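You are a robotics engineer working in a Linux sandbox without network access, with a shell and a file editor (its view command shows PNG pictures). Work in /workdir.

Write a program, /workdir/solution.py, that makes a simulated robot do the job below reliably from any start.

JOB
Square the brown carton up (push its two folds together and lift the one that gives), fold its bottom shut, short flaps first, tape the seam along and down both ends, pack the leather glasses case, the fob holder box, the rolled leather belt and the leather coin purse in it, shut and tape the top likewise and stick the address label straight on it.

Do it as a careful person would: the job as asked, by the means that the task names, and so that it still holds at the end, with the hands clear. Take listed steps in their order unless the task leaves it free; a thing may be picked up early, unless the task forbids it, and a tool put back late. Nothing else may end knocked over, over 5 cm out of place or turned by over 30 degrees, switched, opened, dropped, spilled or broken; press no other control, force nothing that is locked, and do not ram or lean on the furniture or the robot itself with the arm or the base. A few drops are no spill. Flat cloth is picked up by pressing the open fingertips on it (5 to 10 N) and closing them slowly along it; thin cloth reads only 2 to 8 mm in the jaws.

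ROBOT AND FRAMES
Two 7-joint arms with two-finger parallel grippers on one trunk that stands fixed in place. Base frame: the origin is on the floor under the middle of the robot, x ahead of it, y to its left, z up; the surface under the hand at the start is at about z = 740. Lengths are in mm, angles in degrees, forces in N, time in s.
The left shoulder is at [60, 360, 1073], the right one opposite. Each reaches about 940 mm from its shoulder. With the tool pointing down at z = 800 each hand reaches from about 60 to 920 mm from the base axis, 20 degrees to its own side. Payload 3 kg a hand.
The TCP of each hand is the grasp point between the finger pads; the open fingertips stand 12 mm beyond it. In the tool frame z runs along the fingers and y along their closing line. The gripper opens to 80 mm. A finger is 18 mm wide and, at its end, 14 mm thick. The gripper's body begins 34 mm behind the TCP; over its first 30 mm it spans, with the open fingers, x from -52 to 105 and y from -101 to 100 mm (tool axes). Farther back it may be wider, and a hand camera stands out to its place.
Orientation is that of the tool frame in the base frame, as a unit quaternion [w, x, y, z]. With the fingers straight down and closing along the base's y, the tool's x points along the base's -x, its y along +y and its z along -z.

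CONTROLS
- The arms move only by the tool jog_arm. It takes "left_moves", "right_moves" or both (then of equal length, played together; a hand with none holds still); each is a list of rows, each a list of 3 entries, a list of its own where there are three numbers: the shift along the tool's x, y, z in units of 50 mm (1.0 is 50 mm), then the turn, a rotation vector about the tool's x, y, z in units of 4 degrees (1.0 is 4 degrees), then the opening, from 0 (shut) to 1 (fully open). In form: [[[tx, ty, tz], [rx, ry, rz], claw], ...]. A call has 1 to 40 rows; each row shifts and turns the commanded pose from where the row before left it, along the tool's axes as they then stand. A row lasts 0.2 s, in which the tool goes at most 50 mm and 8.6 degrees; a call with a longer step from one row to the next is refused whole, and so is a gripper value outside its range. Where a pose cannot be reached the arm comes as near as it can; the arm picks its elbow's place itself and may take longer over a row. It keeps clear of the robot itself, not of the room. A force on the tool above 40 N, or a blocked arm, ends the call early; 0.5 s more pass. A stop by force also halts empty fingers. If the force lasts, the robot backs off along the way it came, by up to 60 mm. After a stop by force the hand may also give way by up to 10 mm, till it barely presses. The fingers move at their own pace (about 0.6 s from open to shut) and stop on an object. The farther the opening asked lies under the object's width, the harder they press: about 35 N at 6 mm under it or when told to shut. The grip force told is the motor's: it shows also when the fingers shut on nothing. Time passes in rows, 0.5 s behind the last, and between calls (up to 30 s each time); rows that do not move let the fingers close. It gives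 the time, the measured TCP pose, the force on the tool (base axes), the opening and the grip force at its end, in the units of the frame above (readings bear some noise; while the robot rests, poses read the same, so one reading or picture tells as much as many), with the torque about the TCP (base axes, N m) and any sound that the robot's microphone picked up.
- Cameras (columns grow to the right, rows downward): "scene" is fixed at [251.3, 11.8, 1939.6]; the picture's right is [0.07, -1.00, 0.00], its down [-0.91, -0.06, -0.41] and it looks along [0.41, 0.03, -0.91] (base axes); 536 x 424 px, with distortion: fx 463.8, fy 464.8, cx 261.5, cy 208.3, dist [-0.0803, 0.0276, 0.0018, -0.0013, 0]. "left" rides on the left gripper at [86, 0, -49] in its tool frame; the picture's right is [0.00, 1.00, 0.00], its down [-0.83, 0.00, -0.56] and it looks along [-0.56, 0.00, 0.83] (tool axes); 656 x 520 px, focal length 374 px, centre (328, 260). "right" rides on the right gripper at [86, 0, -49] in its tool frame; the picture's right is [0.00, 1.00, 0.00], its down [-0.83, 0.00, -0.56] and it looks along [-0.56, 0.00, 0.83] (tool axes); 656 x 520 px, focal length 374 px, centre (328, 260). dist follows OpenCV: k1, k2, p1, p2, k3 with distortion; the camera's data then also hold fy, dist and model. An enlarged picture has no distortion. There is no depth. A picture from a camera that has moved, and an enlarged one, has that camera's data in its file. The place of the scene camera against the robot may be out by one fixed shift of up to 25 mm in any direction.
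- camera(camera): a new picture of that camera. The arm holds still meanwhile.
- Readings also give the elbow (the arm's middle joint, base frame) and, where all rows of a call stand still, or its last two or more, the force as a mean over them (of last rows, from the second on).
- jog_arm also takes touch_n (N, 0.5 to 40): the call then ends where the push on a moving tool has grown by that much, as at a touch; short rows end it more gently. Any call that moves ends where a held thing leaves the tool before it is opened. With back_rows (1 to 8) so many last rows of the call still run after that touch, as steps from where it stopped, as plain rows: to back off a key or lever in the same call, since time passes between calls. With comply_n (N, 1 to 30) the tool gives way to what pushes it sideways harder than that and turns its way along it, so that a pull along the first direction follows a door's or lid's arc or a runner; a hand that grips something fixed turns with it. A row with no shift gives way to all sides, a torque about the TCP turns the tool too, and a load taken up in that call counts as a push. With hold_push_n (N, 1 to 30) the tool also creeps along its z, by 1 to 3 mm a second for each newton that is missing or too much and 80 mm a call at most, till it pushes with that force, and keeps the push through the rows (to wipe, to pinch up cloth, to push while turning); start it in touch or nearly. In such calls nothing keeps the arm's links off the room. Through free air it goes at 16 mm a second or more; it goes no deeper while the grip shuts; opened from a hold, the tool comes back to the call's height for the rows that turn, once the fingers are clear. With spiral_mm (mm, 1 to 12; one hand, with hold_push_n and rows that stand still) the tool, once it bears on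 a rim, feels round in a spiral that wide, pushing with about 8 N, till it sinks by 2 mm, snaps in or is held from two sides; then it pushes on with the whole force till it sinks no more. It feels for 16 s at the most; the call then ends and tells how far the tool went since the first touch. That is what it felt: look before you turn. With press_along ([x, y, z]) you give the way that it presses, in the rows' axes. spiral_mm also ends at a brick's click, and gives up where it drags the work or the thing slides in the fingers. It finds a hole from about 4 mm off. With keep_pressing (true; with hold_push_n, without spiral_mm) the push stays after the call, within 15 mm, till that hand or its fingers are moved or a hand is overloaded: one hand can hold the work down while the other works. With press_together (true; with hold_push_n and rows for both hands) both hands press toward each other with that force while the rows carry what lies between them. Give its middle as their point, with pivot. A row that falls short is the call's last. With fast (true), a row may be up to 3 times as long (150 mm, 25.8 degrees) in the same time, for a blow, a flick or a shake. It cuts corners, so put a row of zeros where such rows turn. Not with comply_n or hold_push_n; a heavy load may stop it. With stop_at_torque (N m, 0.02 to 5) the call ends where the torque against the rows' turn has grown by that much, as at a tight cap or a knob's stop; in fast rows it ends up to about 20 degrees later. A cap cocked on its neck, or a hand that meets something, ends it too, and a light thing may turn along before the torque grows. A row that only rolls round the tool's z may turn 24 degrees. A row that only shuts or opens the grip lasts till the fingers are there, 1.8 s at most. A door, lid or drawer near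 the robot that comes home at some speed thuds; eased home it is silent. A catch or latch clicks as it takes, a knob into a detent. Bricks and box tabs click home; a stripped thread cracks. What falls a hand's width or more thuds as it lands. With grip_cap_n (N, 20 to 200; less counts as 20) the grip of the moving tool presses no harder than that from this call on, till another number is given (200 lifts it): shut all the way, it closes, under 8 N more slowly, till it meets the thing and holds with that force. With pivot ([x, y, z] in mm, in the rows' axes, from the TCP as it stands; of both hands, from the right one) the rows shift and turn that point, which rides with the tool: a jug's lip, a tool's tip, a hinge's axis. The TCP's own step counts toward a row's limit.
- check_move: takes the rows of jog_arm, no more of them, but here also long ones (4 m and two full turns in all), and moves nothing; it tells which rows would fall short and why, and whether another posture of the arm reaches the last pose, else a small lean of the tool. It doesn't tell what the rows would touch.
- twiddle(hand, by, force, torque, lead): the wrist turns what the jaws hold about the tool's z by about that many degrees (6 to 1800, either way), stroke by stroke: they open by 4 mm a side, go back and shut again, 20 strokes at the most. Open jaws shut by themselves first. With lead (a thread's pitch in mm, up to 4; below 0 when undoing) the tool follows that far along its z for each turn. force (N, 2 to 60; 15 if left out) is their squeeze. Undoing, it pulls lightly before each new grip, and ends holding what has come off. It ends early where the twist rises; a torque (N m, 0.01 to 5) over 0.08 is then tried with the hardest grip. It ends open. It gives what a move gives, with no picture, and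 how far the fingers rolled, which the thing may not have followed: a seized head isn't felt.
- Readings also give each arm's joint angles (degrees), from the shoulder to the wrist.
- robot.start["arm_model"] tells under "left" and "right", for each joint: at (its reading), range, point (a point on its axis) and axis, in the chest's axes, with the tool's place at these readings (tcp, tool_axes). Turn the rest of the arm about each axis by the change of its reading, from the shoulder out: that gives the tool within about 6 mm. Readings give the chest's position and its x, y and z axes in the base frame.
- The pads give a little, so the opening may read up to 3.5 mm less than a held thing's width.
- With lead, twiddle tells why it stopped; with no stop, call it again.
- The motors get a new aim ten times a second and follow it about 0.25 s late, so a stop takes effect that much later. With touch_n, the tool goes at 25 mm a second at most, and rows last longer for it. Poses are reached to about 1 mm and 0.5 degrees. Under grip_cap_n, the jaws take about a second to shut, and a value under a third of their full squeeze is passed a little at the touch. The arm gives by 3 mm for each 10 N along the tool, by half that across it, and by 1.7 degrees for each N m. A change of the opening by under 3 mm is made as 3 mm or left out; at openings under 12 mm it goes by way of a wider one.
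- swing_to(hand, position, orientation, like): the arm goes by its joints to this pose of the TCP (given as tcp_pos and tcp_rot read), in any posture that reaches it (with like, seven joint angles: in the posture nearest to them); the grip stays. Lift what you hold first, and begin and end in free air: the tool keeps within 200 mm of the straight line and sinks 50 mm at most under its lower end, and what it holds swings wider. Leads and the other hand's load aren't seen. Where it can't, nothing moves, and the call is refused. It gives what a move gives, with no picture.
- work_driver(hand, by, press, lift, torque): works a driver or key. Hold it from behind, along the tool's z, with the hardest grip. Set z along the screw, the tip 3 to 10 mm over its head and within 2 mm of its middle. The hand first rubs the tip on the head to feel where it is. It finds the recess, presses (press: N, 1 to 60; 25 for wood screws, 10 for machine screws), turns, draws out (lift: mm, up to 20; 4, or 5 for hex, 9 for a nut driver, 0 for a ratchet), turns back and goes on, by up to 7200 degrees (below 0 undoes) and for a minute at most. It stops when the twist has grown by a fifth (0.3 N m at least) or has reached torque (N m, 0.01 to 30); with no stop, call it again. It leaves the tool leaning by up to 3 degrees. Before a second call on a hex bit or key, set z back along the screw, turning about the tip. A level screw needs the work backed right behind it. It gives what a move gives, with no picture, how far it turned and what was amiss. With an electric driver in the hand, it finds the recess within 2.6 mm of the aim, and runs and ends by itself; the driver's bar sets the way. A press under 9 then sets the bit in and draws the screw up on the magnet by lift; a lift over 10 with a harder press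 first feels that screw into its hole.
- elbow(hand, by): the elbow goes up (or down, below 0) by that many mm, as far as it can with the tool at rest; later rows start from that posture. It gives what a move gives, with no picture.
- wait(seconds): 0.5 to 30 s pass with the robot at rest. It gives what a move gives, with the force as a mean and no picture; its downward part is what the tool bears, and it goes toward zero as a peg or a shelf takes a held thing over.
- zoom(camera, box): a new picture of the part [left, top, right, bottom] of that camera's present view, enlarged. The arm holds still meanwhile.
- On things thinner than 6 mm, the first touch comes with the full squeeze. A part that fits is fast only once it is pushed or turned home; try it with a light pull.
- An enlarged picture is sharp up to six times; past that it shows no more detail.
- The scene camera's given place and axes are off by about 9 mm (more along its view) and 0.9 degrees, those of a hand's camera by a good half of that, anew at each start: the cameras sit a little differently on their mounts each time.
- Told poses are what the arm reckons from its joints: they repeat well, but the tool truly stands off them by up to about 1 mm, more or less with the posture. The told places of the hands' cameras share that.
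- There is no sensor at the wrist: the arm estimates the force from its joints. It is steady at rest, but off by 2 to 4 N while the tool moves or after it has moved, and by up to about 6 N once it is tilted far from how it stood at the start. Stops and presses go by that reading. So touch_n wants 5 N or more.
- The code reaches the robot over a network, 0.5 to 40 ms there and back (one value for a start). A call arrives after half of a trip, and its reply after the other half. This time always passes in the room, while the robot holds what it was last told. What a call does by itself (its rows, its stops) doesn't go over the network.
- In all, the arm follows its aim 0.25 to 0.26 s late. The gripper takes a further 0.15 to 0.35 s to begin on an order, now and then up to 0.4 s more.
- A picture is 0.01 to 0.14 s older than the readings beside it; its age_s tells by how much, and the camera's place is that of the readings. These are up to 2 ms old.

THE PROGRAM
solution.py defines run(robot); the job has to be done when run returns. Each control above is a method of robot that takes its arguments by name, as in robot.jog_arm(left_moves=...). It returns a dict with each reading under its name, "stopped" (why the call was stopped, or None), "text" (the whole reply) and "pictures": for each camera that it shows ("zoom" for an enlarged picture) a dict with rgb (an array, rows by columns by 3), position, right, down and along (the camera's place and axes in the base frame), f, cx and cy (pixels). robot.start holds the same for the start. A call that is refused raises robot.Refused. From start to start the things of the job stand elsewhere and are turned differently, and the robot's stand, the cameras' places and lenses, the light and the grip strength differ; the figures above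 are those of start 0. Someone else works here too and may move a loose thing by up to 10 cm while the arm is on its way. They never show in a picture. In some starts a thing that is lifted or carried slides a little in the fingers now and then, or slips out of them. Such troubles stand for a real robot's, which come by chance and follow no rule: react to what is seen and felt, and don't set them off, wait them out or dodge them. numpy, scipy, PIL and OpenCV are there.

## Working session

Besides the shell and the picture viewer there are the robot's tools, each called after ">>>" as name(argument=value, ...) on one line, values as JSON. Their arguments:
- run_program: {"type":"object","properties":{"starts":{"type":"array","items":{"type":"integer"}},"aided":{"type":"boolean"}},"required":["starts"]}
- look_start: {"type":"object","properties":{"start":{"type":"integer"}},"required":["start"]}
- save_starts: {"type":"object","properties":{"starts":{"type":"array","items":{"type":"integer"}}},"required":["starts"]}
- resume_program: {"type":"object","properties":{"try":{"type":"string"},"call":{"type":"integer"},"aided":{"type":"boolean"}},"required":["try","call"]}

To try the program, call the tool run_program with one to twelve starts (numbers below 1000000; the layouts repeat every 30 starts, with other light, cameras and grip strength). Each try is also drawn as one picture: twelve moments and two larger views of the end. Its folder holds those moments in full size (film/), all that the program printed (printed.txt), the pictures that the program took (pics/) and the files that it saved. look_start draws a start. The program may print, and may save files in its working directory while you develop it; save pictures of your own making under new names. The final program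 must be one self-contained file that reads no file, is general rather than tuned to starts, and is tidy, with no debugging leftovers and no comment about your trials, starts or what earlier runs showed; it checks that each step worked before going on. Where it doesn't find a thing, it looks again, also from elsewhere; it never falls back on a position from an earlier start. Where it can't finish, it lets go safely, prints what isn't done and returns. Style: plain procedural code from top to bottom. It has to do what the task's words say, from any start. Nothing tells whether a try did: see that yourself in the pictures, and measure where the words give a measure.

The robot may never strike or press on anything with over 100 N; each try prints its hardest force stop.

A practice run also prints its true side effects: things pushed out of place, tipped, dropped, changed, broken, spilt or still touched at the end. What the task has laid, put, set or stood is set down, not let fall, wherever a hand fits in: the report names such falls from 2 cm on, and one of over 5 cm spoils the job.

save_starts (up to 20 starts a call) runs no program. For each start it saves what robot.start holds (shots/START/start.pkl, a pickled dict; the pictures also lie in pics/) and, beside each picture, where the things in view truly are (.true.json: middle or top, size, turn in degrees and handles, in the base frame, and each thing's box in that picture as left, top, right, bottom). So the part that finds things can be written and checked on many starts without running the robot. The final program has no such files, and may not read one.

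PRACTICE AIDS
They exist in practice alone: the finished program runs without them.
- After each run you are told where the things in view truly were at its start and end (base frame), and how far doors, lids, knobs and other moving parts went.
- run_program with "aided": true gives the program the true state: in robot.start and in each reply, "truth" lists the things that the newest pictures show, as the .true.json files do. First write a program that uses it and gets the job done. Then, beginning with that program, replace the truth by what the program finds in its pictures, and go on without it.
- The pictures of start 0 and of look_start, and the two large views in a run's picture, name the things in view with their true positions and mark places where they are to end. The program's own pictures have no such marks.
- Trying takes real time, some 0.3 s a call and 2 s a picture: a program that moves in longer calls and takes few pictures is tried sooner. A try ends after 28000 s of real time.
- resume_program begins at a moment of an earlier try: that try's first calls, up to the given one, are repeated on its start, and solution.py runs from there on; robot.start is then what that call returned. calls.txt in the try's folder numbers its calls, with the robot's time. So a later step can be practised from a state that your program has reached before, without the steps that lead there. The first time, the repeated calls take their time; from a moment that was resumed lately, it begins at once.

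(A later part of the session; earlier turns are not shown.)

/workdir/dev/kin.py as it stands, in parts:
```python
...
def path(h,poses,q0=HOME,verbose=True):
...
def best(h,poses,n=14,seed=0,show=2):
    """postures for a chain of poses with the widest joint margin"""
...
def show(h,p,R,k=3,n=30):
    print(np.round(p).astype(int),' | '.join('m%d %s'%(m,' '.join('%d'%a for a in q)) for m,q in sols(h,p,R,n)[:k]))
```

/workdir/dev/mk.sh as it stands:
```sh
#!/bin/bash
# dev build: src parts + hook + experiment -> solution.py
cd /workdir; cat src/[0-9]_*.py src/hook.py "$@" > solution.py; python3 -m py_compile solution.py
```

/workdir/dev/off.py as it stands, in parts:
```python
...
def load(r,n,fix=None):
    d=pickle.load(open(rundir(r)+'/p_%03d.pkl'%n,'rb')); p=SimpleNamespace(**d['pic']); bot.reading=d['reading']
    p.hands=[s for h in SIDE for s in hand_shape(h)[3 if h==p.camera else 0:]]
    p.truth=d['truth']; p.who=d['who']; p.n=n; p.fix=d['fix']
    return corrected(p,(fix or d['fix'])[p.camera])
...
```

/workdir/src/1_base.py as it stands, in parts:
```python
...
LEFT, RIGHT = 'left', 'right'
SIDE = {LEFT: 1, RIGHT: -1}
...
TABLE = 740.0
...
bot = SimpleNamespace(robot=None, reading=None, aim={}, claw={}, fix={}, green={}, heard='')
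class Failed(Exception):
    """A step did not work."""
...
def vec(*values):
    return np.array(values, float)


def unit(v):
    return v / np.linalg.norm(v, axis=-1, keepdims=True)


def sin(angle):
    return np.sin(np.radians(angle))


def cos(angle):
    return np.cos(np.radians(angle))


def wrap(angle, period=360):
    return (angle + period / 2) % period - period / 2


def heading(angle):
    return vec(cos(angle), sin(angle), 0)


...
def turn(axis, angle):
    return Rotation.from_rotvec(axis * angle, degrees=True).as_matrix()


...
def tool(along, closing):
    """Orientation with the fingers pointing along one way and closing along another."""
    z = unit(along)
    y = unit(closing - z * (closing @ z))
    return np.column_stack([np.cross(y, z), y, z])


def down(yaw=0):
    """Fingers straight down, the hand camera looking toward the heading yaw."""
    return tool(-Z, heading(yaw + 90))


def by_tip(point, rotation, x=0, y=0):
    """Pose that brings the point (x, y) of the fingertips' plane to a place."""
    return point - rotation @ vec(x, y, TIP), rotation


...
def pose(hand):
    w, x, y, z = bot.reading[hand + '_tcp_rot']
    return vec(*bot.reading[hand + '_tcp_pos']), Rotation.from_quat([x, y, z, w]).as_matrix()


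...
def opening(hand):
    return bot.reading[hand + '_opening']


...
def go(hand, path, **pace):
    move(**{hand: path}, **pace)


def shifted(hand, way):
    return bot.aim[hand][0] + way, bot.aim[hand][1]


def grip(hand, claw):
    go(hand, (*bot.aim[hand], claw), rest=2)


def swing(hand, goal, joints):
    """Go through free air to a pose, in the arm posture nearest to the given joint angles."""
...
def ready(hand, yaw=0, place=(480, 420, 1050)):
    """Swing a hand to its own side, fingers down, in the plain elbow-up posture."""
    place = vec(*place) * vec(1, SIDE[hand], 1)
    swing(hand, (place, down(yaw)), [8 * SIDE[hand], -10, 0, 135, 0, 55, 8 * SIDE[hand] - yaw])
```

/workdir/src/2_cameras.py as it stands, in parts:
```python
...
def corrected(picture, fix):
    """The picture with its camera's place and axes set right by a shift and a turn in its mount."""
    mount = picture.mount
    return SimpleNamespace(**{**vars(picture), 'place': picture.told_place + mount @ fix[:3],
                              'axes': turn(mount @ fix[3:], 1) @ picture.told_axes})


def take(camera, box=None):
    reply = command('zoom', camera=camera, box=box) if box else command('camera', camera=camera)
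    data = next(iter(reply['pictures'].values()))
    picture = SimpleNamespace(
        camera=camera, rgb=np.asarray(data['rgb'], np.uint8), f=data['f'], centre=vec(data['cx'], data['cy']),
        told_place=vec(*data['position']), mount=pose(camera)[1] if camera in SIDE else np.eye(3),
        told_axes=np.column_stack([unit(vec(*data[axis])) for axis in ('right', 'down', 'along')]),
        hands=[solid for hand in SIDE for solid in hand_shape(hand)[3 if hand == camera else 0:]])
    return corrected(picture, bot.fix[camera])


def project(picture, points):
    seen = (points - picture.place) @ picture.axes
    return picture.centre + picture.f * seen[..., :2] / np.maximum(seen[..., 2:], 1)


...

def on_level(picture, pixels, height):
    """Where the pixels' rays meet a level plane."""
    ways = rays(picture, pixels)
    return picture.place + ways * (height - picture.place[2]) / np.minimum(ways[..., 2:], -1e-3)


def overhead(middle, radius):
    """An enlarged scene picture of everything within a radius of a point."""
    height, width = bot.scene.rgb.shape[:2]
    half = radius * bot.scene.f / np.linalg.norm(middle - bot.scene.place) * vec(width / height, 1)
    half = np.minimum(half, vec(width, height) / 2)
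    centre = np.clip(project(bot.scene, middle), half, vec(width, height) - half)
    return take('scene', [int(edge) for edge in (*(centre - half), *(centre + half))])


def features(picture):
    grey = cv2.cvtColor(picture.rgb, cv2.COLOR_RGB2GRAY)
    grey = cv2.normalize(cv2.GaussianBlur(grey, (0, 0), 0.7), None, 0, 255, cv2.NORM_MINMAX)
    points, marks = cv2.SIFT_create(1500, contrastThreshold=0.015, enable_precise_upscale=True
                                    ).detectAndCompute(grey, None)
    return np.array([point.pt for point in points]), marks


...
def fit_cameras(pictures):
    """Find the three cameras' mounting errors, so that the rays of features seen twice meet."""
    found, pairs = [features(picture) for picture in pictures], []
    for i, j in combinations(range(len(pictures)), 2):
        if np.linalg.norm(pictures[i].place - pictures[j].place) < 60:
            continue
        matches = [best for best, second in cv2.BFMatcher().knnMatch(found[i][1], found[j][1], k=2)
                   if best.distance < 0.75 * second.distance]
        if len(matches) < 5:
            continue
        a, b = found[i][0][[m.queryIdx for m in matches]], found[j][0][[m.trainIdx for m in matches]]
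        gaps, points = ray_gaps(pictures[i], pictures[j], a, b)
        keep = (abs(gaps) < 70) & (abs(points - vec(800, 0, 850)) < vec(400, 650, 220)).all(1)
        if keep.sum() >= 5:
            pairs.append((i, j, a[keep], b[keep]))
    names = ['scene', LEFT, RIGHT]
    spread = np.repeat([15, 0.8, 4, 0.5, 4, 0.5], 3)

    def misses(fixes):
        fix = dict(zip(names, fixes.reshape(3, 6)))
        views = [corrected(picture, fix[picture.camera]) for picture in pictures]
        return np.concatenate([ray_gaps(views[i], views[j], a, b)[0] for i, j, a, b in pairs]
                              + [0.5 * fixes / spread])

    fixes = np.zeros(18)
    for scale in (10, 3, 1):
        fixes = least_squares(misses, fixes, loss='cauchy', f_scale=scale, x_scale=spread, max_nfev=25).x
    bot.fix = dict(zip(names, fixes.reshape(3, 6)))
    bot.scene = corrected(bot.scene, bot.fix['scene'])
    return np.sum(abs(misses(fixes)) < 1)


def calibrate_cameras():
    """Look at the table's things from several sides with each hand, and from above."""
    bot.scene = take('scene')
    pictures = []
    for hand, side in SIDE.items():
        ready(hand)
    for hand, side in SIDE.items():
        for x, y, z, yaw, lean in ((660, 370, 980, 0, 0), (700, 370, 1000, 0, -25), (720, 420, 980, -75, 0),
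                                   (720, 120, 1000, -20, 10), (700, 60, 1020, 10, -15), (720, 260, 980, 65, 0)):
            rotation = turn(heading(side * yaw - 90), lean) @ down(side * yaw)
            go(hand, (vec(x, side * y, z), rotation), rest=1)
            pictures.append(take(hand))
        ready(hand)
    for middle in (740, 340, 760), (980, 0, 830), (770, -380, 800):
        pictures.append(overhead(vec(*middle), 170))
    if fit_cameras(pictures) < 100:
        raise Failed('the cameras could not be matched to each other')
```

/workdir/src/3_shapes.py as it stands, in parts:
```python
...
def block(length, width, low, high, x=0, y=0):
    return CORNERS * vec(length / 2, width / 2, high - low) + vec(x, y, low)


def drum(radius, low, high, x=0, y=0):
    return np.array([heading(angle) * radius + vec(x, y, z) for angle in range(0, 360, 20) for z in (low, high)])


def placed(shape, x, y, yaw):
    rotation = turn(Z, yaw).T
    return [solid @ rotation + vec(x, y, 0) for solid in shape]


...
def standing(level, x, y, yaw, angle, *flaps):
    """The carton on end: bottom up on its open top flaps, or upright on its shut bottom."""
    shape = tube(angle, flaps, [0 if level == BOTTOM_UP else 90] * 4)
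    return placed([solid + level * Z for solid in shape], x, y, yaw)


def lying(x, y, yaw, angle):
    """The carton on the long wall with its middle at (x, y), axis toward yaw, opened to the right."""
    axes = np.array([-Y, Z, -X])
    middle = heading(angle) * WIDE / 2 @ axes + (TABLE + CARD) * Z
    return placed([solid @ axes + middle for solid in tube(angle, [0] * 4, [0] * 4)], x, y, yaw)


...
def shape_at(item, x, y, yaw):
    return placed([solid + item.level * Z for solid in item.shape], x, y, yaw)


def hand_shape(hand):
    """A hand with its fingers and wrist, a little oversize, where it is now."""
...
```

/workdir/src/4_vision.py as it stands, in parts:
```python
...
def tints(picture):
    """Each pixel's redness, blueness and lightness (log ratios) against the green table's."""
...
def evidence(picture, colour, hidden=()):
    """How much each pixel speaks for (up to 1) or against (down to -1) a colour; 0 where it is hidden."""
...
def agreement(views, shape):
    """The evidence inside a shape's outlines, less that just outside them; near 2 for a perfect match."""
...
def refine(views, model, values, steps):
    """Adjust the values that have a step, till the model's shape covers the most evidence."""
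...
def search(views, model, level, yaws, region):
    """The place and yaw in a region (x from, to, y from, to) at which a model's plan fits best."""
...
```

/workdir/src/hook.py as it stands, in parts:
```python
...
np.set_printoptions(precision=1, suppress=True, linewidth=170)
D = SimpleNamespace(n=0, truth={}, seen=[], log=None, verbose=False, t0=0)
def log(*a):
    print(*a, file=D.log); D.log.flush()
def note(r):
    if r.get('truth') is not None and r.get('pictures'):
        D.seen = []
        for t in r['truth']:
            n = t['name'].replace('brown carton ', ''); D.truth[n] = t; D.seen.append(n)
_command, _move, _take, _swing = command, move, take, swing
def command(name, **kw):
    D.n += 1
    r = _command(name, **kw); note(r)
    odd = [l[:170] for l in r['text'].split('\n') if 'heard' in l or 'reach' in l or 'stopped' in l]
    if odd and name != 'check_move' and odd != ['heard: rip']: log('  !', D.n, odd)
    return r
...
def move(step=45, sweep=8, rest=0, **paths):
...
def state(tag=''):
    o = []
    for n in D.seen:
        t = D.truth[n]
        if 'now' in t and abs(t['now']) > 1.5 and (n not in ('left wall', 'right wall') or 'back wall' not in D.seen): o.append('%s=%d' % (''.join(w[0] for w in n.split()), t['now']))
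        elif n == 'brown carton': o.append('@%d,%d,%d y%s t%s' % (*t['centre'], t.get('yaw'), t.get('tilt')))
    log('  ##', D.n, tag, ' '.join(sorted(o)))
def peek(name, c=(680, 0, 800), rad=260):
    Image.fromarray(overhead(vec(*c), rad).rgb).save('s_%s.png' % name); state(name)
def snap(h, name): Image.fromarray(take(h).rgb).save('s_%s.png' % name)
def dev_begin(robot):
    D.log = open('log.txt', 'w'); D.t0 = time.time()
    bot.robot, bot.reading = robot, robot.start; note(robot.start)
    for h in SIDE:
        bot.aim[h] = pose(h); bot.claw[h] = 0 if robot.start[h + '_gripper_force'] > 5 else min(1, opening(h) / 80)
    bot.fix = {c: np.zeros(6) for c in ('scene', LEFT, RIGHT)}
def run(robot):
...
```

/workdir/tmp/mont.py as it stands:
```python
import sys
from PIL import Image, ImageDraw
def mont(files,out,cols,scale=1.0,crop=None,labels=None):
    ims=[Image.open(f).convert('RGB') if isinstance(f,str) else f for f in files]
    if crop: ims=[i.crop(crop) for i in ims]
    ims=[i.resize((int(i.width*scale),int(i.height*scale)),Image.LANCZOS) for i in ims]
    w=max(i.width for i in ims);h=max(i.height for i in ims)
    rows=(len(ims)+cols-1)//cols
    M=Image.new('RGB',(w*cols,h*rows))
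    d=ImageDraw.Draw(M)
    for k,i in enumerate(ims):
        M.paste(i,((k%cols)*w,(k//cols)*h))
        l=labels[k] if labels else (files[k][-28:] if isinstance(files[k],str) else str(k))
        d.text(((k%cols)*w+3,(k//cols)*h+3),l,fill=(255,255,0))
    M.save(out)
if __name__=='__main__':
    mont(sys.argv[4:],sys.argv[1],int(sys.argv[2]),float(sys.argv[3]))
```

View /workdir/tmp/m.png

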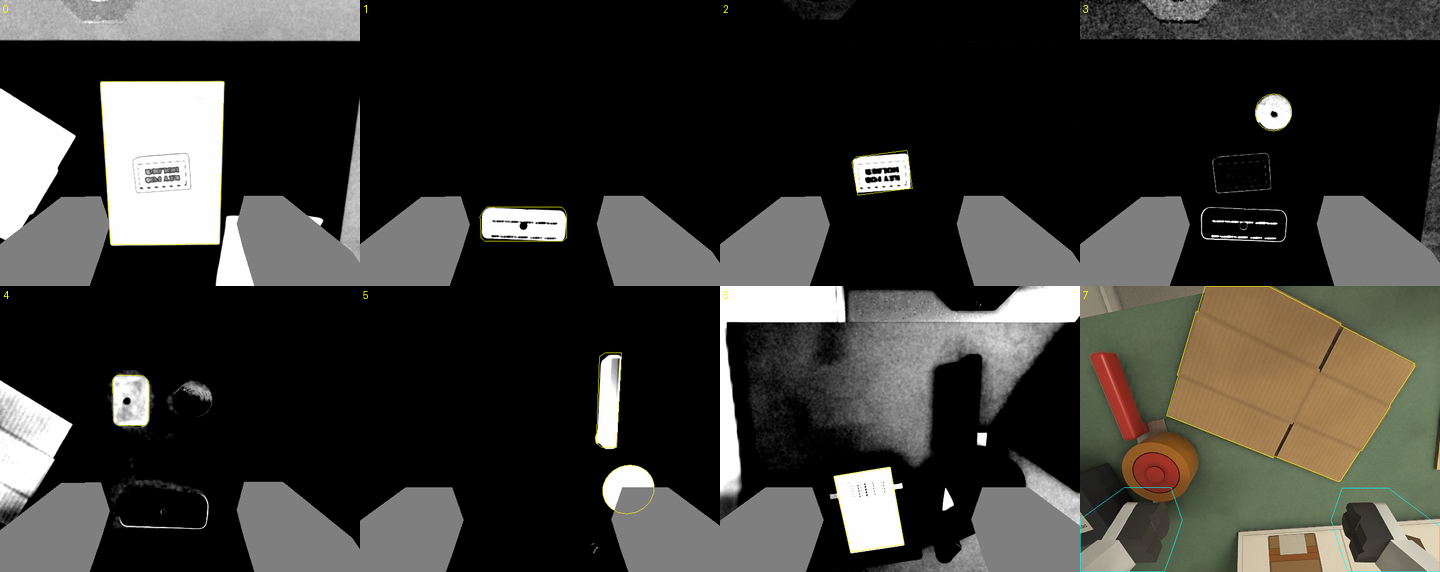

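```bash
cd /workdir; sed -i 's/\[8 \* SIDE\[hand\], -10, 0, 135, 0, 55, 8 \* SIDE\[hand\] - yaw\]/[0, -10, 0, 135, 0, 55, SIDE[hand] * yaw]/' src/1_base.py; cat > tmp/k5.py <<'E'
exec(open('/workdir/dev/off.py').read()); import kin
out=[]
for s in range(30):
    d=pickle.load(open('shots/%d/start.pkl'%s,'rb')); T={}
    for f in glob.glob('shots/%d/pics/*.true.json'%s):
        for t in json.load(open(f))['things']: T[t['name']]=t
    q=d['pictures']['left']; p=SimpleNamespace(camera='left',rgb=q['rgb'],f=q['f'],centre=vec(q['cx'],q['cy']),place=q['position'],axes=np.column_stack([q['right'],q['down'],q['along']]))
    r,b,l=tints(p); xs=np.arange(440,600.); e=[]
    for y in(120,480):
        u=np.clip(project(p,np.array([[x,y,740] for x in xs])).astype(int),0,[655,519]); g=(r[u[:,1],u[:,0]]<.08); e.append(int(xs[np.argmax(np.convolve(g,np.ones(6),'valid')>5)]))
    f=T['fob holder box']; yb=(placed([block(290,200,0,0)],*f['centre'][:2],f['yaw']+86)[0])[:,1].min(); g=T.get('red tape gun'); h=placed([HUB[None]],*g['centre'][:2],g['yaw'])[0][0] if g else vec(0,0)
    out.append('%d: e%s b%.0f roll(%.0f,%.0f)'%(s,e,yb,h[0]-55,h[1]+55))
print('; '.join(out))
def stand(psi,beta,lam,H):
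    f=turn(Y,psi+beta)@X; z=f*cos(lam)+Y*sin(lam); R=tool(z,np.cross(f,Y))
    if R[1,0]>0: R=tool(z,-np.cross(f,Y))
    return H-f*60,R
for b0 in(15,30,45):
  for lam in(0,22):
    print(b0,lam); kin.show('right',*stand(0,b0,lam,vec(562,-40,822)),k=3)
    kin.best('right',[stand(0,b0,lam,vec(562,-40,822)),stand(30,b0*.7,lam,vec(590,-20,900)),stand(90,8,lam,vec(690,0,930))],n=10,show=1)
E
OMP_NUM_THREADS=1 python3 tmp/k5.py
```

```text
0: e[528, 529] b231 roll(715,-188); 1: e[530, 528] b214 roll(715,-189); 2: e[537, 532] b243 roll(712,-202); 3: e[532, 531] b219 roll(723,-197); 4: e[533, 533] b235 roll(708,-188); 5: e[525, 531] b235 roll(691,-182); 6: e[527, 528] b242 roll(712,-187); 7: e[538, 541] b212 roll(716,-187); 8: e[532, 533] b207 roll(713,-184); 9: e[536, 538] b211 roll(722,-197); 10: e[528, 530] b238 roll(699,-184); 11: e[525, 526] b235 roll(724,-186); 12: e[529, 531] b222 roll(701,-185); 13: e[532, 531] b207 roll(725,-215); 14: e[540, 536] b226 roll(702,-185); 15: e[525, 529] b236 roll(704,-184); 16: e[525, 527] b235 roll(-55,55); 17: e[527, 528] b244 roll(724,-188); 18: e[531, 533] b206 roll(696,-179); 19: e[537, 538] b246 roll(-55,55); 20: e[526, 528] b216 roll(698,-193); 21: e[522, 525] b241 roll(708,-181); 22: e[528, 529] b232 roll(724,-188); 23: e[440, 440] b210 roll(712,-185); 24: e[530, 529] b220 roll(697,-200); 25: e[533, 532] b209 roll(728,-188); 26: e[539, 542] b225 roll(724,-188); 27: e[526, 527] b235 roll(724,-186); 28: e[533, 531] b235 roll(724,-186); 29: e[530, 531] b235 roll(724,-186)
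15 0
[504 -40 838] m37 68 28 -19 136 -123 57 81 | m28 6 33 39 139 -135 79 65 | m9 -57 -89 122 141 35 -22 -17
  r err 0 marg 36 [  54   27   -6  137 -126   63   78] -> [ 21  45  11  63  -4  80 -59] elb [ 192 -190 1319]
15 22
[504 -40 838] m8 -94 -32 140 140 -155 55 109 | m6 63 26 -20 141 -157 60 99 | m5 125 83 -65 134 -158 31 -193
  r err 503 marg 0 [  45   24   -3  143 -160   63   92] -> [ 39  64 -61  41 -94 -33  90] elb [ 209 -220 1327]
30 0
[510 -40 852] m40 66 22 -24 133 -121 36 71 | m37 21 21 20 136 -124 49 62 | m17 121 81 -62 124 135 3 -128
  r err 0 marg 36 [  46   20   -3  135 -122   43   67] -> [ 21  45  12  63  -5  80 -59] elb [ 194 -229 1340]
30 22
[510 -40 852] m2 -19 31 52 139 -161 47 68 | m1 26 19 10 137 -162 40 90
  r err 0 marg 3 [  -4   24   39  139 -161   44   78] -> [-16  54  60  79 -24  64 -50] elb [ 252 -322 1334]
45 0
[520 -40 864] m44 69 22 -35 129 -106 15 53 | m42 19 19 16 131 -109 30 45 | m38 -32 49 72 135 -121 63 28
  r err 0 marg 36 [  40   19   -4  131 -108   25   48] -> [ 20  45  13  63  -5  80 -58] elb [ 201 -250 1346]
45 22
[520 -40 864] m20 -43 56 70 136 -143 40 31 | m20 -59 -72 107 135 143 38 -147 | m19 118 67 -71 134 144 36 -151
  r err 0 marg 20 [ 118   66  -71  135  144   35 -154] -> [ 62  54 -61  76  69  84 -91] elb [ -11  -59 1178]
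```

```bash
cd /workdir; python3 - <<'E'
s=open('src/2_cameras.py').read()
a=s.index("def overhead("); b=s.index("def features(")
s=s[:a]+s[b:]
a=s.index("def on_level("); b=s.index("def features(")
s=s[:a]+s[b:]
a=s.index("def take("); b=s.index("def project(")
s=s[:a]+'''def take(hand):
    """A picture of a hand's camera; it knows which of its parts the hands hide."""
    data = command('camera', camera=hand)['pictures'][hand]
    picture = SimpleNamespace(
        camera=hand, rgb=np.asarray(data['rgb'], np.uint8), f=data['f'], centre=vec(data['cx'], data['cy']),
        told_place=vec(*data['position']), mount=pose(hand)[1],
        told_axes=np.column_stack([unit(vec(*data[axis])) for axis in ('right', 'down', 'along')]),
        hands=[solid for other in SIDE for solid in hand_shape(other)[3 if other == hand else 0:]])
    return corrected(picture, bot.fix[hand])


def look_pose(target, yaw, distance, lean=0):
    """Pose from which a hand camera, facing the heading yaw, has a point well clear of the fingers."""
    rotation = turn(heading(yaw - 90), lean) @ down(yaw)
    return target - rotation @ (vec(86, 0, -49) + distance * vec(-0.46, 0, 0.89)), rotation


'''+s[b:]
s=s.replace("""    names = ['scene', LEFT, RIGHT]
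    spread = np.repeat([15, 0.8, 4, 0.5, 4, 0.5], 3)
""","""    spread = np.repeat([5, 0.5, 5, 0.5], 3)
""").replace("dict(zip(names, fixes.reshape(3, 6)))","dict(zip(SIDE, fixes.reshape(2, 6)))").replace("np.zeros(18)","np.zeros(12)")
s=s.replace("    bot.scene = corrected(bot.scene, bot.fix['scene'])\n","").replace("the three cameras'","the hand cameras'").replace("abs(gaps) < 70","abs(gaps) < 35")
s=s.replace("""    bot.scene = take('scene')
""","").replace("with each hand, and from above","with each hand")
s=s.replace("""    for middle in (740, 340, 760), (980, 0, 830), (770, -380, 800):
        pictures.append(overhead(vec(*middle), 170))
""","")
s=s.replace("""        raise Failed('the cameras could not be matched to each other')
""","""        raise Failed('the cameras could not be matched to each other')
    return [corrected(picture, bot.fix[picture.camera]) for picture in pictures]
""")
open('src/2_cameras.py','w').write(s)
s=open('src/hook.py').read()
s=s.replace("""def take(camera, box=None):
    p = _take(camera, box)""","""def take(camera):
    p = _take(camera)""")
s=s.replace("""    Image.fromarray(overhead(vec(*c), rad).rgb).save('s_%s.png' % name); state(name)""",
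"""    if not hasattr(D, 'scene'): D.scene = (bot.robot.start.get('pictures') or {}).get('scene') or command('camera', camera='scene')['pictures']['scene']
    q = D.scene; d = vec(*c) - q['position']; u = vec(q['cx'], q['cy']) + q['f'] * vec(d @ q['right'], d @ q['down']) / (d @ q['along']); k = min(211, rad * q['f'] / np.linalg.norm(d)) * vec(1.26, 1)
    u = np.clip(u, k, vec(536, 424) - k); r = command('zoom', camera='scene', box=[int(e) for e in (*(u - k), *(u + k))])
    Image.fromarray(np.uint8(next(iter(r['pictures'].values()))['rgb'])).save('s_%s.png' % name); state(name)""")
s=s.replace("('scene', LEFT, RIGHT)","SIDE")
s=s.replace("def dev_begin(robot):","""def keep():
    pickle.dump(dict(fix=bot.fix, green=bot.green, at={t.name: t.at for t in THINGS}), open('state.pkl', 'wb'))
def restore(run):
    import glob
    d = pickle.load(open(glob.glob('/workdir/runs/%03d_*' % run)[0] + '/state.pkl', 'rb')); bot.fix, bot.green = d['fix'], d['green']
    for t in THINGS: t.at = d['at'][t.name]
THINGS = BOARD, GUN, LABEL, CASE, FOB_BOX, BELT, PURSE
TN = {'order board': 'order board', 'tape gun': 'red tape gun', 'address label': 'address label', 'glasses case': 'leather glasses case', 'fob holder box': 'fob holder box', 'belt': 'rolled leather belt', 'coin purse': 'leather coin purse'}
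_locate, _find_lying, _find_standing = locate, find_lying, find_standing
def locate(item, *a, **k):
    at, q = _locate(item, *a, **k); t = D.truth.get(TN[item.name])
    log('  see', D.n, item.name, at, 'q%.1f' % q, *(['err', vec(*(at[:2] - t['centre'][:2]), wrap(at[2] - t['yaw'] - (90 if item in (BOARD, LABEL) else 0), item.period) * (item is not BELT))] if t else []))
    return at, q
def find_lying(*a, **k):
    v = _find_lying(*a, **k); t = D.truth.get('brown carton'); keep()
    log('  see', D.n, 'lying', v, 'q%.1f' % bot.quality, *(['err', v - vec(*t['centre'][:2], t['yaw'] + 90, 180 - D.truth['back wall']['now'])] if t and 'back wall' in D.truth else []))
    return v
def true_standing():
    t = {n: D.truth[n] for n in D.seen_pair if n in D.truth}
    for a, b in (('brown carton', 'back wall'), ('left wall', 'right wall')):
        if a in t and b in t: return (vec(*t[a]['centre']) + t[b]['centre'])[:2] / 2
def find_standing(*a, **k):
    D.fresh = {}; v = _find_standing(*a, **k); t = D.fresh; keep(); o = []
    for a, b in (('brown carton', 'back wall'), ('left wall', 'right wall')):
        if a in t and b in t: o = ['err', v[:2] - (vec(*t[a]['centre']) + t[b]['centre'])[:2] / 2]
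    if 'brown carton' in t: o += ['yaw %.1f' % wrap(v[2] - t['brown carton']['yaw'], 180)]
    if 'back wall' in t: o += ['ang %.0f' % (180 - t['back wall']['now'])]
    log('  see', D.n, 'standing', np.round(v).astype(int), 'q%.1f' % bot.quality, *o, *['%s=%d' % (''.join(w[0] for w in n.split()[:2]), t[n]['now']) for n in sorted(t) if 'flap' in n and abs(t[n]['now']) > 2])
    return v
def dev_begin(robot):""")
s=s.replace("D.truth[n] = t; D.seen.append(n)","D.truth[n] = D.fresh[n] = t; D.seen.append(n)").replace("truth={}, seen=[]","truth={}, fresh={}, seen=[]")
a=s.index("def true_standing"); b=s.index("def find_standing(*a")
s=s[:a]+s[b:]
open('src/hook.py','w').write(s)
E
cat > src/5_erect.py <<'E'
# ---------------------------------------------------------------- looking at the carton

WORKPLACE = vec(660, -35, 0)        # where the carton stands, seam along x, while it is shut and taped
CLEAR = 1070                        # hands at this height pass over everything


def rise():
    """Lift both hands straight up, clear of the work."""
    low = {hand: shifted(hand, (CLEAR - bot.aim[hand][0][2]) * Z) for hand in SIDE
           if bot.aim[hand][0][2] < CLEAR - 25}
    if low:
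        move(**low)


def carton_views(target, yaw=65):
    """Both hands look at the carton from their own sides."""
    rise()
    for hand, side in SIDE.items():
        swing(hand, look_pose(target, -side * yaw, 420), [20, 10, 0, 100, 0, 70, 20 - yaw])
    if min(bot.claw.values()) < 1:
        move(**{hand: (*bot.aim[hand], 1) for hand in SIDE}, rest=2)
    hidden = placed([block(296, 206, TABLE, TABLE + 40)], *BOARD.at)
    hidden += placed([drum(58, TABLE, TABLE + 60, *HUB[:2]), block(310, 60, TABLE, TABLE + 55, 0, -30)], *GUN.at)
    return [(picture, evidence(picture, 'brown', hidden)) for picture in map(take, SIDE)]


def find_lying(angle):
    """Place, yaw and opening angle of the carton where it lies."""
    for target, yaw in (vec(680, 0, 790), 65), (vec(700, 0, 830), 35):
        views = carton_views(target, yaw)
        fits = []
        for guess in {2, angle}:
            rough = search(views, lambda *at: lying(*at, guess), TABLE + WIDE * sin(guess) * 0.6 + 8,
                           range(-60, 61, 10), (540, 900, -100, 260))
            values = refine(views, lying, (*rough, guess), (8, 8, 4, 3))
            fits.append((agreement(views, lying(*values)), values))
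        bot.quality, values = max(fits, key=lambda fit: fit[0])
        if bot.quality > 1.0:
            return values
    raise Failed('the lying carton was not found')


def find_standing(level, guess):
    """Place, yaw, wall angle and upper flaps of the standing carton, starting from a guess at them."""
    def model(*values):
        return standing(level, *values)

    for yaw in 65, 35:
        views = carton_views(vec(*guess[:2], level), yaw)
        for ways in [(0, 0)], [(x, y) for x in (-70, 0, 70) for y in (-70, 0, 70)]:
            fits = []
            for way in ways:
                values = vec(guess[0] + way[0], guess[1] + way[1], *guess[2:])
                values = refine(views, model, values, (20, 20, 10, 8, 0, 0, 0, 0))
                fits.append((agreement(views, model(*values)), values))
            values = refine(views, model, max(fits, key=lambda fit: fit[0])[1], (4, 4, 2, 2, 10, 10, 10, 10))
            bot.quality = agreement(views, model(*values))
            if bot.quality > 1.1:
                values[2] = wrap(values[2], 180)
                return values
    raise Failed('the standing carton was not found')


# ---------------------------------------------------------------- squaring the carton up

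def slide_flat(at, goal):
    """Press a fingertip of each hand on the flat carton and take it to a goal (x, y, yaw)."""
    def fingers(part, height):
        x, y, yaw = at + (goal - at) * part
        return {hand: by_tip(vec(x, y, TABLE + height) + heading(yaw + 90) * across, down(-SIDE[hand] * 90)) + (0,)
                for hand, across in ((LEFT, 82), (RIGHT, -105))}

    move(**fingers(0, 60))
    move(**fingers(0, 2), step=12, rest=1)
    move(**in_step(fingers(part, 2) for part in np.linspace(0.2, 1, 5)), step=12)
    move(**fingers(1, 60), step=20)


def in_step(moments):
    """Each hand's list of waypoints from a series of moments that name both hands."""
    moments = list(moments)
    return {hand: [moment[hand] for moment in moments] for hand in moments[0]}


def push_folds(x, y, yaw):
    """Push the flat carton's folds together and lift the right one, so that the tube opens."""
    ahead, left = heading(yaw), heading(yaw + 90)

    def fingers(angle, slide, press, lift=0):
        fixed = vec(x, y, TABLE + lift) - 12 * ahead + (LONG / 2 - slide) * left
        giving = fixed - (LONG + WIDE * cos(angle)) * left + (4.6 + WIDE * sin(angle)) * Z
        lean = np.interp(angle, [55, 78], [8, 18])
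        return {LEFT: (*by_tip(fixed - press * left + (0.5 + 18 * sin(lean)) * Z,
                               turn(ahead, -lean) @ down(yaw - 90), x=-9), 0),
                RIGHT: (*by_tip(giving + press * left, turn(ahead, 8) @ down(yaw + 90), x=-9), 0)}

    move(**fingers(2, 0, -10, 40))
    move(**fingers(2, 0, -10), step=10)
    move(**in_step(fingers(angle, 0, 8) for angle in (2, 3, 5, 8)), step=3)
    move(**in_step(fingers(angle, np.interp(angle, [10, 60], [0, 125]), np.interp(angle, [12, 40], [5, 1]))
                   for angle in np.linspace(12, 78, 15)), step=6, sweep=2)
    move(**in_step(fingers(angle, np.interp(angle, [36, 60], [45, 125]), 0) for angle in range(72, 35, -6)), step=8)
    apart = {LEFT: shifted(LEFT, 8 * left), RIGHT: shifted(RIGHT, -35 * left)}
    move(**apart, step=6)


def open_carton():
    """Bring the flat carton between the board and the tape gun, and open it where it lies."""
    goal = vec(612, min(shape_at(BOARD, *BOARD.at)[0][:, 1].min() - 36, 200) - LONG / 2, 0)
    angle = 2
    for _ in range(7):
        values = find_lying(angle)
        if values[3] > 16:
            return values
        if (abs(values[:3] - goal) > (10, 6, 3)).any():
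            slide_flat(values[:3], goal)
        else:
            push_folds(*values[:3])
            angle = 32
    raise Failed('the carton did not open')


def stand_up(x, y, yaw, angle):
    """Pinch the upper bottom flap and tip the carton onto its far end. Gives where it should then be."""
    height = WIDE * sin(angle) + 1.5 * CARD
    hinge = vec(x, y, TABLE + height) - LONG_HINGE * heading(yaw) - WIDE / 2 * cos(angle) * heading(yaw + 90)
    goal = vec(WORKPLACE[0] + height / 2, 0, 0)

    def holding(tilt, part, lift, back=0):
        course = yaw * (1 - part)
        along = heading(course) * cos(tilt) - Z * sin(tilt)
        place = (hinge + (goal - hinge) * part) * vec(1, 1, 0)
        place[2] = TABLE + (2 * LONG_HINGE + FLAP) * sin(tilt) + height * cos(tilt) + lift
        return place - along * (FLAP - 15 + back), tool(along, np.cross(heading(course + 90), along))

    bend = 10
    bend_lift = hinge[2] - holding(bend, 0, 0)[0][2] + (FLAP - 15) * sin(bend)
    ready(LEFT)
    swing(RIGHT, holding(bend, 0, bend_lift + 130, 70), [54, 27, -6, 137, -126, 63, 78])
    go(RIGHT, (*holding(bend, 0, bend_lift - 5, 50), 0.55))
    go(RIGHT, holding(bend, 0, bend_lift - 3), step=12)
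    grip(RIGHT, 0)
    if not 1 < opening(RIGHT) < 8:
        raise Failed('the flap was missed')
    go(RIGHT, [holding(tilt, part, lift) for tilt, part, lift in
               ((12, 0, 8), (25, 0.1, 12), (40, 0.3, 12), (55, 0.5, 12), (70, 0.75, 12), (90, 1, 14))], step=15, sweep=4)
    go(RIGHT, holding(90, 1, -2), step=5, rest=2)
    grip(RIGHT, 0.4)
    go(RIGHT, shifted(RIGHT, 60 * Z), step=15)
    return vec(WORKPLACE[0], 0, -90, angle, 0, 0, 0, 0)


def squeeze_standing(x, y, yaw, angle, most):
    """Push the standing carton's two folds together till its walls meet at the angle most."""
    course = wrap(yaw + angle / 2 + 90, 180) - 90       # along the folds' bisector, to the right

    def fingers(now, part, gap, lift=0):
        middle = vec(x, y, 0) + (vec(WORKPLACE[0], 0, 0) - vec(x, y, 0)) * part + (BOTTOM_UP + 16 + lift) * Z
        way = course + (-90 - course) * part
        diagonal = LONG * heading(way - now / 2) + WIDE * heading(way + now / 2)
        moment = {}
        for hand, side in SIDE.items():
            along = side * heading(way) * cos(10) - Z * sin(10)
            point = middle - side * (diagonal / 2 + (2 + gap) * heading(way))
            moment[hand] = (*by_tip(point, tool(along, np.cross(along, Z)), x=9), 0)
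        return moment

    for hand in SIDE:
        ready(hand)
        swing(hand, fingers(angle, 0, 60, 170)[hand], SIDEWAYS)
    move(**fingers(angle, 0, 25))
    move(**fingers(angle, 0, 0), step=8)
    rest = max(angle, 0.6 * most)
    move(**in_step(fingers(now, min(1, (now - angle) / min(30, most - angle)), 0)
                   for now in np.linspace(angle, most, 16)[1:]), step=4, rest=3)
    move(**in_step(fingers(now, 1, 0) for now in np.linspace(most, rest - 12, 9)), step=6)
    move(**fingers(rest - 12, 1, 40), step=15)
    return vec(WORKPLACE[0], 0, -90 - rest / 2, rest, 0, 0, 0, 0)


SIDEWAYS = [-10, 45, 40, 90, 70, 70, 0]


def align(values, level, goal=WORKPLACE):
    """Pinch the right long flap and set the open carton at the workplace, its seam along x."""
    x, y, yaw, angle = values[:4]

    def pinch(middle, course, height, gap=0):
        place = middle - heading(course + angle) * WIDE / 2 - heading(course + 90) * (CARD / 2 + gap)
        return place + (level + LONG_HINGE + FLAP - 18 + height) * Z, down(course)

    ready(LEFT)
    go(RIGHT, (*pinch(vec(x, y, 0), yaw, 70), 0.6))
    go(RIGHT, pinch(vec(x, y, 0), yaw, 0), step=15)
    grip(RIGHT, 0)
    if not 1 < opening(RIGHT) < 8:
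        raise Failed('the flap was missed')
    go(RIGHT, [pinch(vec(x, y, 0), yaw, 2), pinch(goal, 0, 2), pinch(goal, 0, 0)], step=10, sweep=4)
    grip(RIGHT, 0.5)
    go(RIGHT, shifted(RIGHT, 70 * Z), step=20)
    return vec(*goal[:2], 0, *values[3:])


def square_carton(values):
    """Fold the standing tube beyond square, till it springs back to square, and align it."""
    most = 122
    for _ in range(5):
        values = find_standing(BOTTOM_UP, values)
        if values[3] > 86:
            break
        if values[3] > 60:
            most = min(most + 1 + 0.9 * (90 - values[3]), 136)
        values = squeeze_standing(*values[:4], most)
    if not 80 < values[3] < 100:
        raise Failed('the carton did not stay square')
    for _ in range(4):
        if (abs(values[:3] - WORKPLACE) < (10, 10, 4)).all():
            return values
        values = find_standing(BOTTOM_UP, align(values, BOTTOM_UP))
    raise Failed('the carton could not be aligned')


def survey():
    pictures = calibrate_cameras()
    for item, hand, region in (BOARD, LEFT, (600, 860, 200, 480)), (GUN, RIGHT, (560, 900, -480, -100)):
        item.at, quality = locate(item, [picture for picture in pictures if picture.camera == hand], region)
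        if quality < 0.8:
            raise Failed(f'the {item.name} was not found')


E
cat > tmp/k6.py <<'E'
exec(open('/workdir/dev/off.py').read()); import kin
for h,s in SIDE.items():
  for way,r in ((-77,165),(-90,165),(-90,70)):
    along=s*heading(way)*cos(10)-Z*sin(10); R=tool(along,np.cross(along,Z)); print(h,way,'xz',R[2,0].round(1),end=' '); kin.show(h,*by_tip(vec(660,0,875)-s*heading(way)*r,R,9))
kin.show('left',*look_pose(vec(660,-35,860),-65,420));kin.show('right',*look_pose(vec(680,0,790),65,420));kin.show('right',*look_pose(vec(700,0,860),65,420))
E
OMP_NUM_THREADS=1 python3 tmp/k6.py; grep -h '  q' runs/02[567]_start27/log.txt | head
```

```text
left -77 xz 1.0 [620 174 868] m52 -19 35 21 121 91 64 24 | m51 26 36 -26 122 107 87 27 | m32 -120 -59 118 125 131 112 39
left -90 xz 1.0 [660 178 868] m56 4 42 -6 104 86 85 33 | m45 -38 53 44 106 56 57 40 | m39 42 59 -52 106 114 113 37
left -90 xz 1.0 [660  83 868] m56 9 42 -1 103 92 77 34 | m42 -30 56 47 105 61 49 40 | m40 50 58 -50 105 121 105 41
right -77 xz 1.0 [ 700 -174  868] m44 2 54 -5 82 76 95 40 | m35 -31 63 41 85 40 72 52 | m22 -141 -75 118 84 122 127 45
right -90 xz 1.0 [ 660 -178  868] m56 4 42 -6 104 86 85 33 | m45 -38 53 44 106 56 58 40 | m39 42 59 -52 106 114 113 37
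right -90 xz 1.0 [660 -83 868] m56 9 42 -1 103 92 77 34 | m42 -30 56 47 105 61 49 40 | m40 50 58 -50 105 121 105 41
[ 615   62 1185] m58 22 12 7 85 -1 82 -35 | m58 64 16 -43 85 11 82 -43 | m57 -27 28 72 84 -26 86 -20
[ 635  -97 1115] m67 19 13 5 94 -1 72 -39 | m67 60 17 -41 94 11 73 -47 | m66 -30 27 67 93 -25 76 -24
[ 655  -97 1185] m52 18 17 6 79 -1 83 -40 | m51 58 22 -44 78 15 85 -49 | m50 -25 33 70 77 -30 89 -23
  q [-12  18   8 133 101  78  28] [ -8  57  11  68  67 102  54]
```

```bash
cd /workdir; sed -i 's/^SIDEWAYS = .*/SIDEWAYS = [5, 42, -5, 104, 88, 82, 33]/' src/5_erect.py; cat > dev/x2.py <<'E'
def main():
    survey(); log(bot.fix)
    v=open_carton()
    v=stand_up(*v); peek('stood')
    v=square_carton(v); peek('square')
E
dev/mk.sh dev/x2.py
```

```text
(no output)
```

>>> run_program(starts=[19], aided=true)

```text
start 19: the program ran to its end; ended at 54 s after 39 calls; force stops 0; side effects: none; picture: runs/048_start19/film.png
truly, at the start (base frame, mm): brown carton middle [728.0, 50.0, 742.0], turned -124.0 degrees; leather glasses case middle [834.0, 346.0, 761.0], turned -93.0 degrees; brown carton inside top [693.0, 73.0, 813.0], turned -124.0 degrees; fob holder box middle [739.0, 346.0, 763.0], turned -86.0 degrees; rolled leather belt middle [644.0, 395.0, 760.0], turned 120.0 degrees; leather coin purse middle [647.0, 295.0, 757.0], turned -2.0 degrees; address label middle [797.0, -409.0, 815.0], turned -80.0 degrees; brown carton right bottom flap middle [567.0, -47.0, 744.0], turned to -0.0 degrees (shut 90.0, open 0.0); brown carton back bottom flap middle [580.0, -20.0, 751.0], turned to 0.0 degrees (shut 90.0, open 0.0); brown carton right wall middle [633.0, -92.0, 744.0], turned to 2.0 degrees (shut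 90.0, open 0.0); order board middle [739.0, 346.0, 743.0], turned -90.0 degrees; brown carton back wall middle [650.0, -67.0, 751.0], turned to 178.0 degrees (shut 90.0, open 0.0)
truly, at the end (base frame, mm): brown carton middle [616.0, 103.0, 742.0], turned -92.0 degrees; leather glasses case middle [834.0, 346.0, 761.0], turned -93.0 degrees; brown carton inside top [574.0, 105.0, 813.0], turned -92.0 degrees; fob holder box middle [739.0, 346.0, 763.0], turned -86.0 degrees; rolled leather belt middle [644.0, 395.0, 760.0], turned 120.0 degrees; leather coin purse middle [647.0, 295.0, 757.0], turned -2.0 degrees; address label middle [797.0, -409.0, 815.0], turned -80.0 degrees; brown carton back wall middle [611.0, -37.0, 751.0], turned to 178.0 degrees (shut 90.0, open 0.0); brown carton left wall middle [618.0, 133.0, 748.0], turned to 2.0 degrees (shut 90.0, open 0.0); brown carton back bottom flap middle [527.0, -34.0, 751.0], turned to 0.0 degrees (shut 90.0, open 0.0); brown carton back top flap middle [695.0, -40.0, 751.0], turned to 0.0 degrees (shut 90.0, open 0.0); brown carton left bottom flap middle [538.0, 136.0, 748.0], turned to 0.0 degrees (shut 90.0, open 0.0); brown carton left top flap middle [697.0, 130.0, 748.0], turned to 0.0 degrees (shut 90.0, open 0.0); brown carton front bottom flap middle [533.0, 106.0, 742.0], turned to 0.0 degrees (shut 90.0, open 0.0); brown carton front top flap middle [700.0, 100.0, 742.0], turned to 0.0 degrees (shut 90.0, open 0.0); order board middle [739.0, 346.0, 743.0], turned -90.0 degrees
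truly, parts that move: brown carton right bottom flap turns from 90 (shut) to 0 (open) degrees: -0 at the start, -0 to -0 on the way, -0 at the end; brown carton back bottom flap turns from 90 (shut) to 0 (open) degrees: 0 at the start, 0 to 0 on the way, 0 at the end; brown carton right wall turns from 90 (shut) to 0 (open) degrees: 2 at the start, 2 to 2 on the way, 2 at the end; brown carton back wall turns from 90 (shut) to 0 (open) degrees: 178 at the start, 178 to 178 on the way, 178 at the end; brown carton left bottom flap turns from 90 (shut) to 0 (open) degrees: 0 at the start, 0 to 0 on the way, 0 at the end; brown carton front bottom flap turns from 90 (shut) to 0 (open) degrees: 0 at the start, 0 to 0 on the way, 0 at the end; brown carton left wall turns from 90 (shut) to 0 (open) degrees: 2 at the start, 2 to 2 on the way, 2 at the end; brown carton left top flap turns from 90 (shut) to 0 (open) degrees: 0 at the start, 0 to 0 on the way, 0 at the end
```

```bash
cd /workdir; d=$(ls -d runs/* | tail -1); cat $d/log.txt $d/printed.txt
```

```text
  see 28 order board [739.3 346.8   0.5] q1.8 err [0.3 0.8 0.5]
  see 28 tape gun [ 737.7 -248.1    0.9] q1.4 err [-2.3  1.9  0.9]
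{'left': array([ 7.7,  1.1, -6.5, -0.4, -0.1, -0.5]), 'right': array([-5.3,  2.6,  4. , -0. ,  0.6, -0.3])}
  see 32 lying [727.5  49.4 -33.7   2.2] q1.6 err [-0.5 -0.6  0.3  0.2]
34 slide_flat:558 l (774 118 760) e(1 -0 6) F(-2 -1 10) o0 
34 slide_flat:558 r (670 -38 764) e(1 0 10) F(-6 -4 19) o0 
35 slide_flat:559 l (614 180 761) e(2 -2 7) F(5 -2 11) o0 
35 slide_flat:559 r (616 -6 764) e(4 -1 10) F(4 -4 18) o0 
FAILED swing_to was refused: it found no way there; nothing moved
  ## 39 fail @616,103,742 y-92.0 t0 bw=178
real s 51 robot s 54 calls 39
```

```bash
cd /workdir; python3 - <<'E'
s=open('src/5_erect.py').read()
a=s.index("def rise():"); b=s.index("def carton_views")
s=s[:a]+'''def withdraw():
    """Lift both hands clear of the work, then take each to its own side and open it."""
    paths = {}
    for hand, side in SIDE.items():
        (x, y, z), rotation = bot.aim[hand]
        z = max(z, CLEAR)
        paths[hand] = [(vec(x, y, z), rotation), (vec(min(x, 660), side * max(side * y, 240), z), rotation, 1)]
    move(**paths)


'''+s[b:]
s=s.replace("    rise()\n","    withdraw()\n").replace("""    if min(bot.claw.values()) < 1:
        move(**{hand: (*bot.aim[hand], 1) for hand in SIDE}, rest=2)
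""","")
s=s.replace("""        return {hand: by_tip(vec(x, y, TABLE + height) + heading(yaw + 90) * across, down(-SIDE[hand] * 90)) + (0,)
                for hand, across in ((LEFT, 82), (RIGHT, -105))}
""","""        return {hand: (*by_tip(vec(x, y, TABLE + height + thick) + across * heading(yaw + 90),
                               down(-SIDE[hand] * 90)), 0)
                for hand, across, thick in ((LEFT, 82, 8), (RIGHT, -105, 12))}
""").replace("fingers(0, 2), step=12","fingers(0, -5), step=12").replace("fingers(part, 2) for","fingers(part, -5) for")
s=s.replace("CLEAR = 1070 ","CLEAR = 1060 ")
open('src/5_erect.py','w').write(s)
E
cat > dev/x2.py <<'E'
def main():
    restore(48)
    v=open_carton()
    v=stand_up(*v); peek('stood')
    v=square_carton(v); peek('square')
E
dev/mk.sh dev/x2.py; tail -5 runs/048_start19/calls.txt | cut -c1-150
```

```text
34 47.1 s jog_arm
35 50.6 s jog_arm
36 52.5 s jog_arm
37 54.2 s jog_arm
38 54.2 s zoom
```

>>> resume_program(try="048_start19", call=36, aided=true)

```text
start 19: the program ran to its end; ended at 70 s after 11 calls; force stops 1, the hardest at 40 N; side effects: carton right is still touched; carton back is still touched; carton left is still touched; picture: runs/049_start19/film.png
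truly, at the start (base frame, mm): brown carton middle [728.0, 50.0, 742.0], turned -124.0 degrees; leather glasses case middle [834.0, 346.0, 761.0], turned -93.0 degrees; brown carton inside top [693.0, 73.0, 813.0], turned -124.0 degrees; fob holder box middle [739.0, 346.0, 763.0], turned -86.0 degrees; rolled leather belt middle [644.0, 395.0, 760.0], turned 120.0 degrees; leather coin purse middle [647.0, 295.0, 757.0], turned -2.0 degrees; address label middle [797.0, -409.0, 815.0], turned -80.0 degrees; brown carton right bottom flap middle [567.0, -47.0, 744.0], turned to -0.0 degrees (shut 90.0, open 0.0); brown carton back bottom flap middle [580.0, -20.0, 751.0], turned to 0.0 degrees (shut 90.0, open 0.0); brown carton right wall middle [633.0, -92.0, 744.0], turned to 2.0 degrees (shut 90.0, open 0.0); order board middle [739.0, 346.0, 743.0], turned -90.0 degrees; brown carton back wall middle [650.0, -67.0, 751.0], turned to 178.0 degrees (shut 90.0, open 0.0)
truly, at the end (base frame, mm): brown carton middle [615.0, 37.0, 744.0], turned -92.0 degrees; leather glasses case middle [834.0, 346.0, 761.0], turned -93.0 degrees; brown carton inside top [573.0, 40.0, 815.0], turned -92.0 degrees; fob holder box middle [739.0, 346.0, 763.0], turned -86.0 degrees; rolled leather belt middle [644.0, 395.0, 760.0], turned 120.0 degrees; leather coin purse middle [647.0, 295.0, 757.0], turned -2.0 degrees; address label middle [797.0, -409.0, 815.0], turned -80.0 degrees; brown carton left wall middle [617.0, 81.0, 785.0], turned to 33.7 degrees (shut 90.0, open 0.0); brown carton right wall middle [609.0, -121.0, 786.0], turned to 33.7 degrees (shut 90.0, open 0.0); brown carton left bottom flap middle [537.0, 84.0, 785.0], turned to 0.0 degrees (shut 90.0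, open 0.0); brown carton right bottom flap middle [529.0, -118.0, 786.0], turned to -0.0 degrees (shut 90.0, open 0.0); brown carton back wall middle [610.0, -78.0, 827.0], turned to 146.3 degrees (shut 90.0, open 0.0); brown carton left top flap middle [696.0, 78.0, 785.0], turned to 0.0 degrees (shut 90.0, open 0.0); brown carton right top flap middle [688.0, -124.0, 786.0], turned to -0.0 degrees (shut 90.0, open 0.0); brown carton back bottom flap middle [527.0, -74.0, 827.0], turned to 0.0 degrees (shut 90.0, open 0.0); brown carton front bottom flap middle [531.0, 41.0, 744.0], turned to 0.0 degrees (shut 90.0, open 0.0)
truly, parts that move: brown carton right bottom flap turns from 90 (shut) to 0 (open) degrees: -0 at the start, -0 to -0 on the way, -0 at the end; brown carton back bottom flap turns from 90 (shut) to 0 (open) degrees: 0 at the start, 0 to 0 on the way, 0 at the end; brown carton right wall turns from 90 (shut) to 0 (open) degrees: 2 at the start, 2 to 33.7 on the way, 33.7 at the end; brown carton back wall turns from 90 (shut) to 0 (open) degrees: 178 at the start, 146.3 to 178 on the way, 146.3 at the end; brown carton left bottom flap turns from 90 (shut) to 0 (open) degrees: 0 at the start, 0 to 0 on the way, 0 at the end; brown carton front bottom flap turns from 90 (shut) to 0 (open) degrees: 0 at the start, 0 to 0 on the way, 0 at the end; brown carton left wall turns from 90 (shut) to 0 (open) degrees: 2 at the start, 2 to 33.7 on the way, 33.7 at the end; brown carton left top flap turns from 90 (shut) to 0 (open) degrees: 0 at the start, 0 to 0 on the way, 0 at the end
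```

```bash
cd /workdir; d=$(ls -d runs/* | tail -1); cat $d/log.txt $d/printed.txt
```

```text
  see 5 lying [616.9 102.6  -2.3   2.5] q1.6
8 push_folds:584 l (610 213 754) e(1 7 -0) F(0 17 2) o0 
8 push_folds:584 r (597 -146 774) e(1 -8 -1) F(-1 -16 2) o0 
  ! 9 ['stopped in row 18 (left hand): the force on the tool passed its limit at 40 N (the readings are from after the stop); the commanded pose is now the measured one']
  FAIL push_folds:585 [ 15  38   5 118  11  22 -83] [ 11  23   6 126  11  28 -80] [606.4 148.8 753.3] [ 594.5 -187.7  837.9]
FAILED stopped in row 18 (left hand): the force on the tool passed its limit at 40 N (the readings are from after the stop); the commanded pose is now the measured one
  ## 11 fail bw=146
real s 21 robot s 70 calls 11
```

```bash
cd /workdir; d=$(ls -d runs/* | tail -1); python3 - <<E
import sys,glob; sys.path.insert(0,'tmp')
from mont import mont
mont(['$d/s_fail.png']+sorted(glob.glob('$d/film/*.png'))[-2:],'tmp/m.png',3,.9)
E
ls $d/film; cat runs/049_start19/calls.txt | tail -12
```

```text
00_0s.png
01_5s.png
02_12s.png
03_26s.png
04_32s.png
05_40s.png
06_45s.png
07_51s.png
08_57s.png
09_70s.png
10_70s.png
11_70s.png
36 52.5 s jog_arm
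37 55.4 s jog_arm
38 57.0 s swing_to
39 58.8 s swing_to
40 58.8 s camera
41 58.9 s camera
42 61.3 s jog_arm
43 62.6 s jog_arm
44 65.5 s jog_arm
45 69.6 s jog_arm
46 69.6 s camera
47 69.7 s zoom
```

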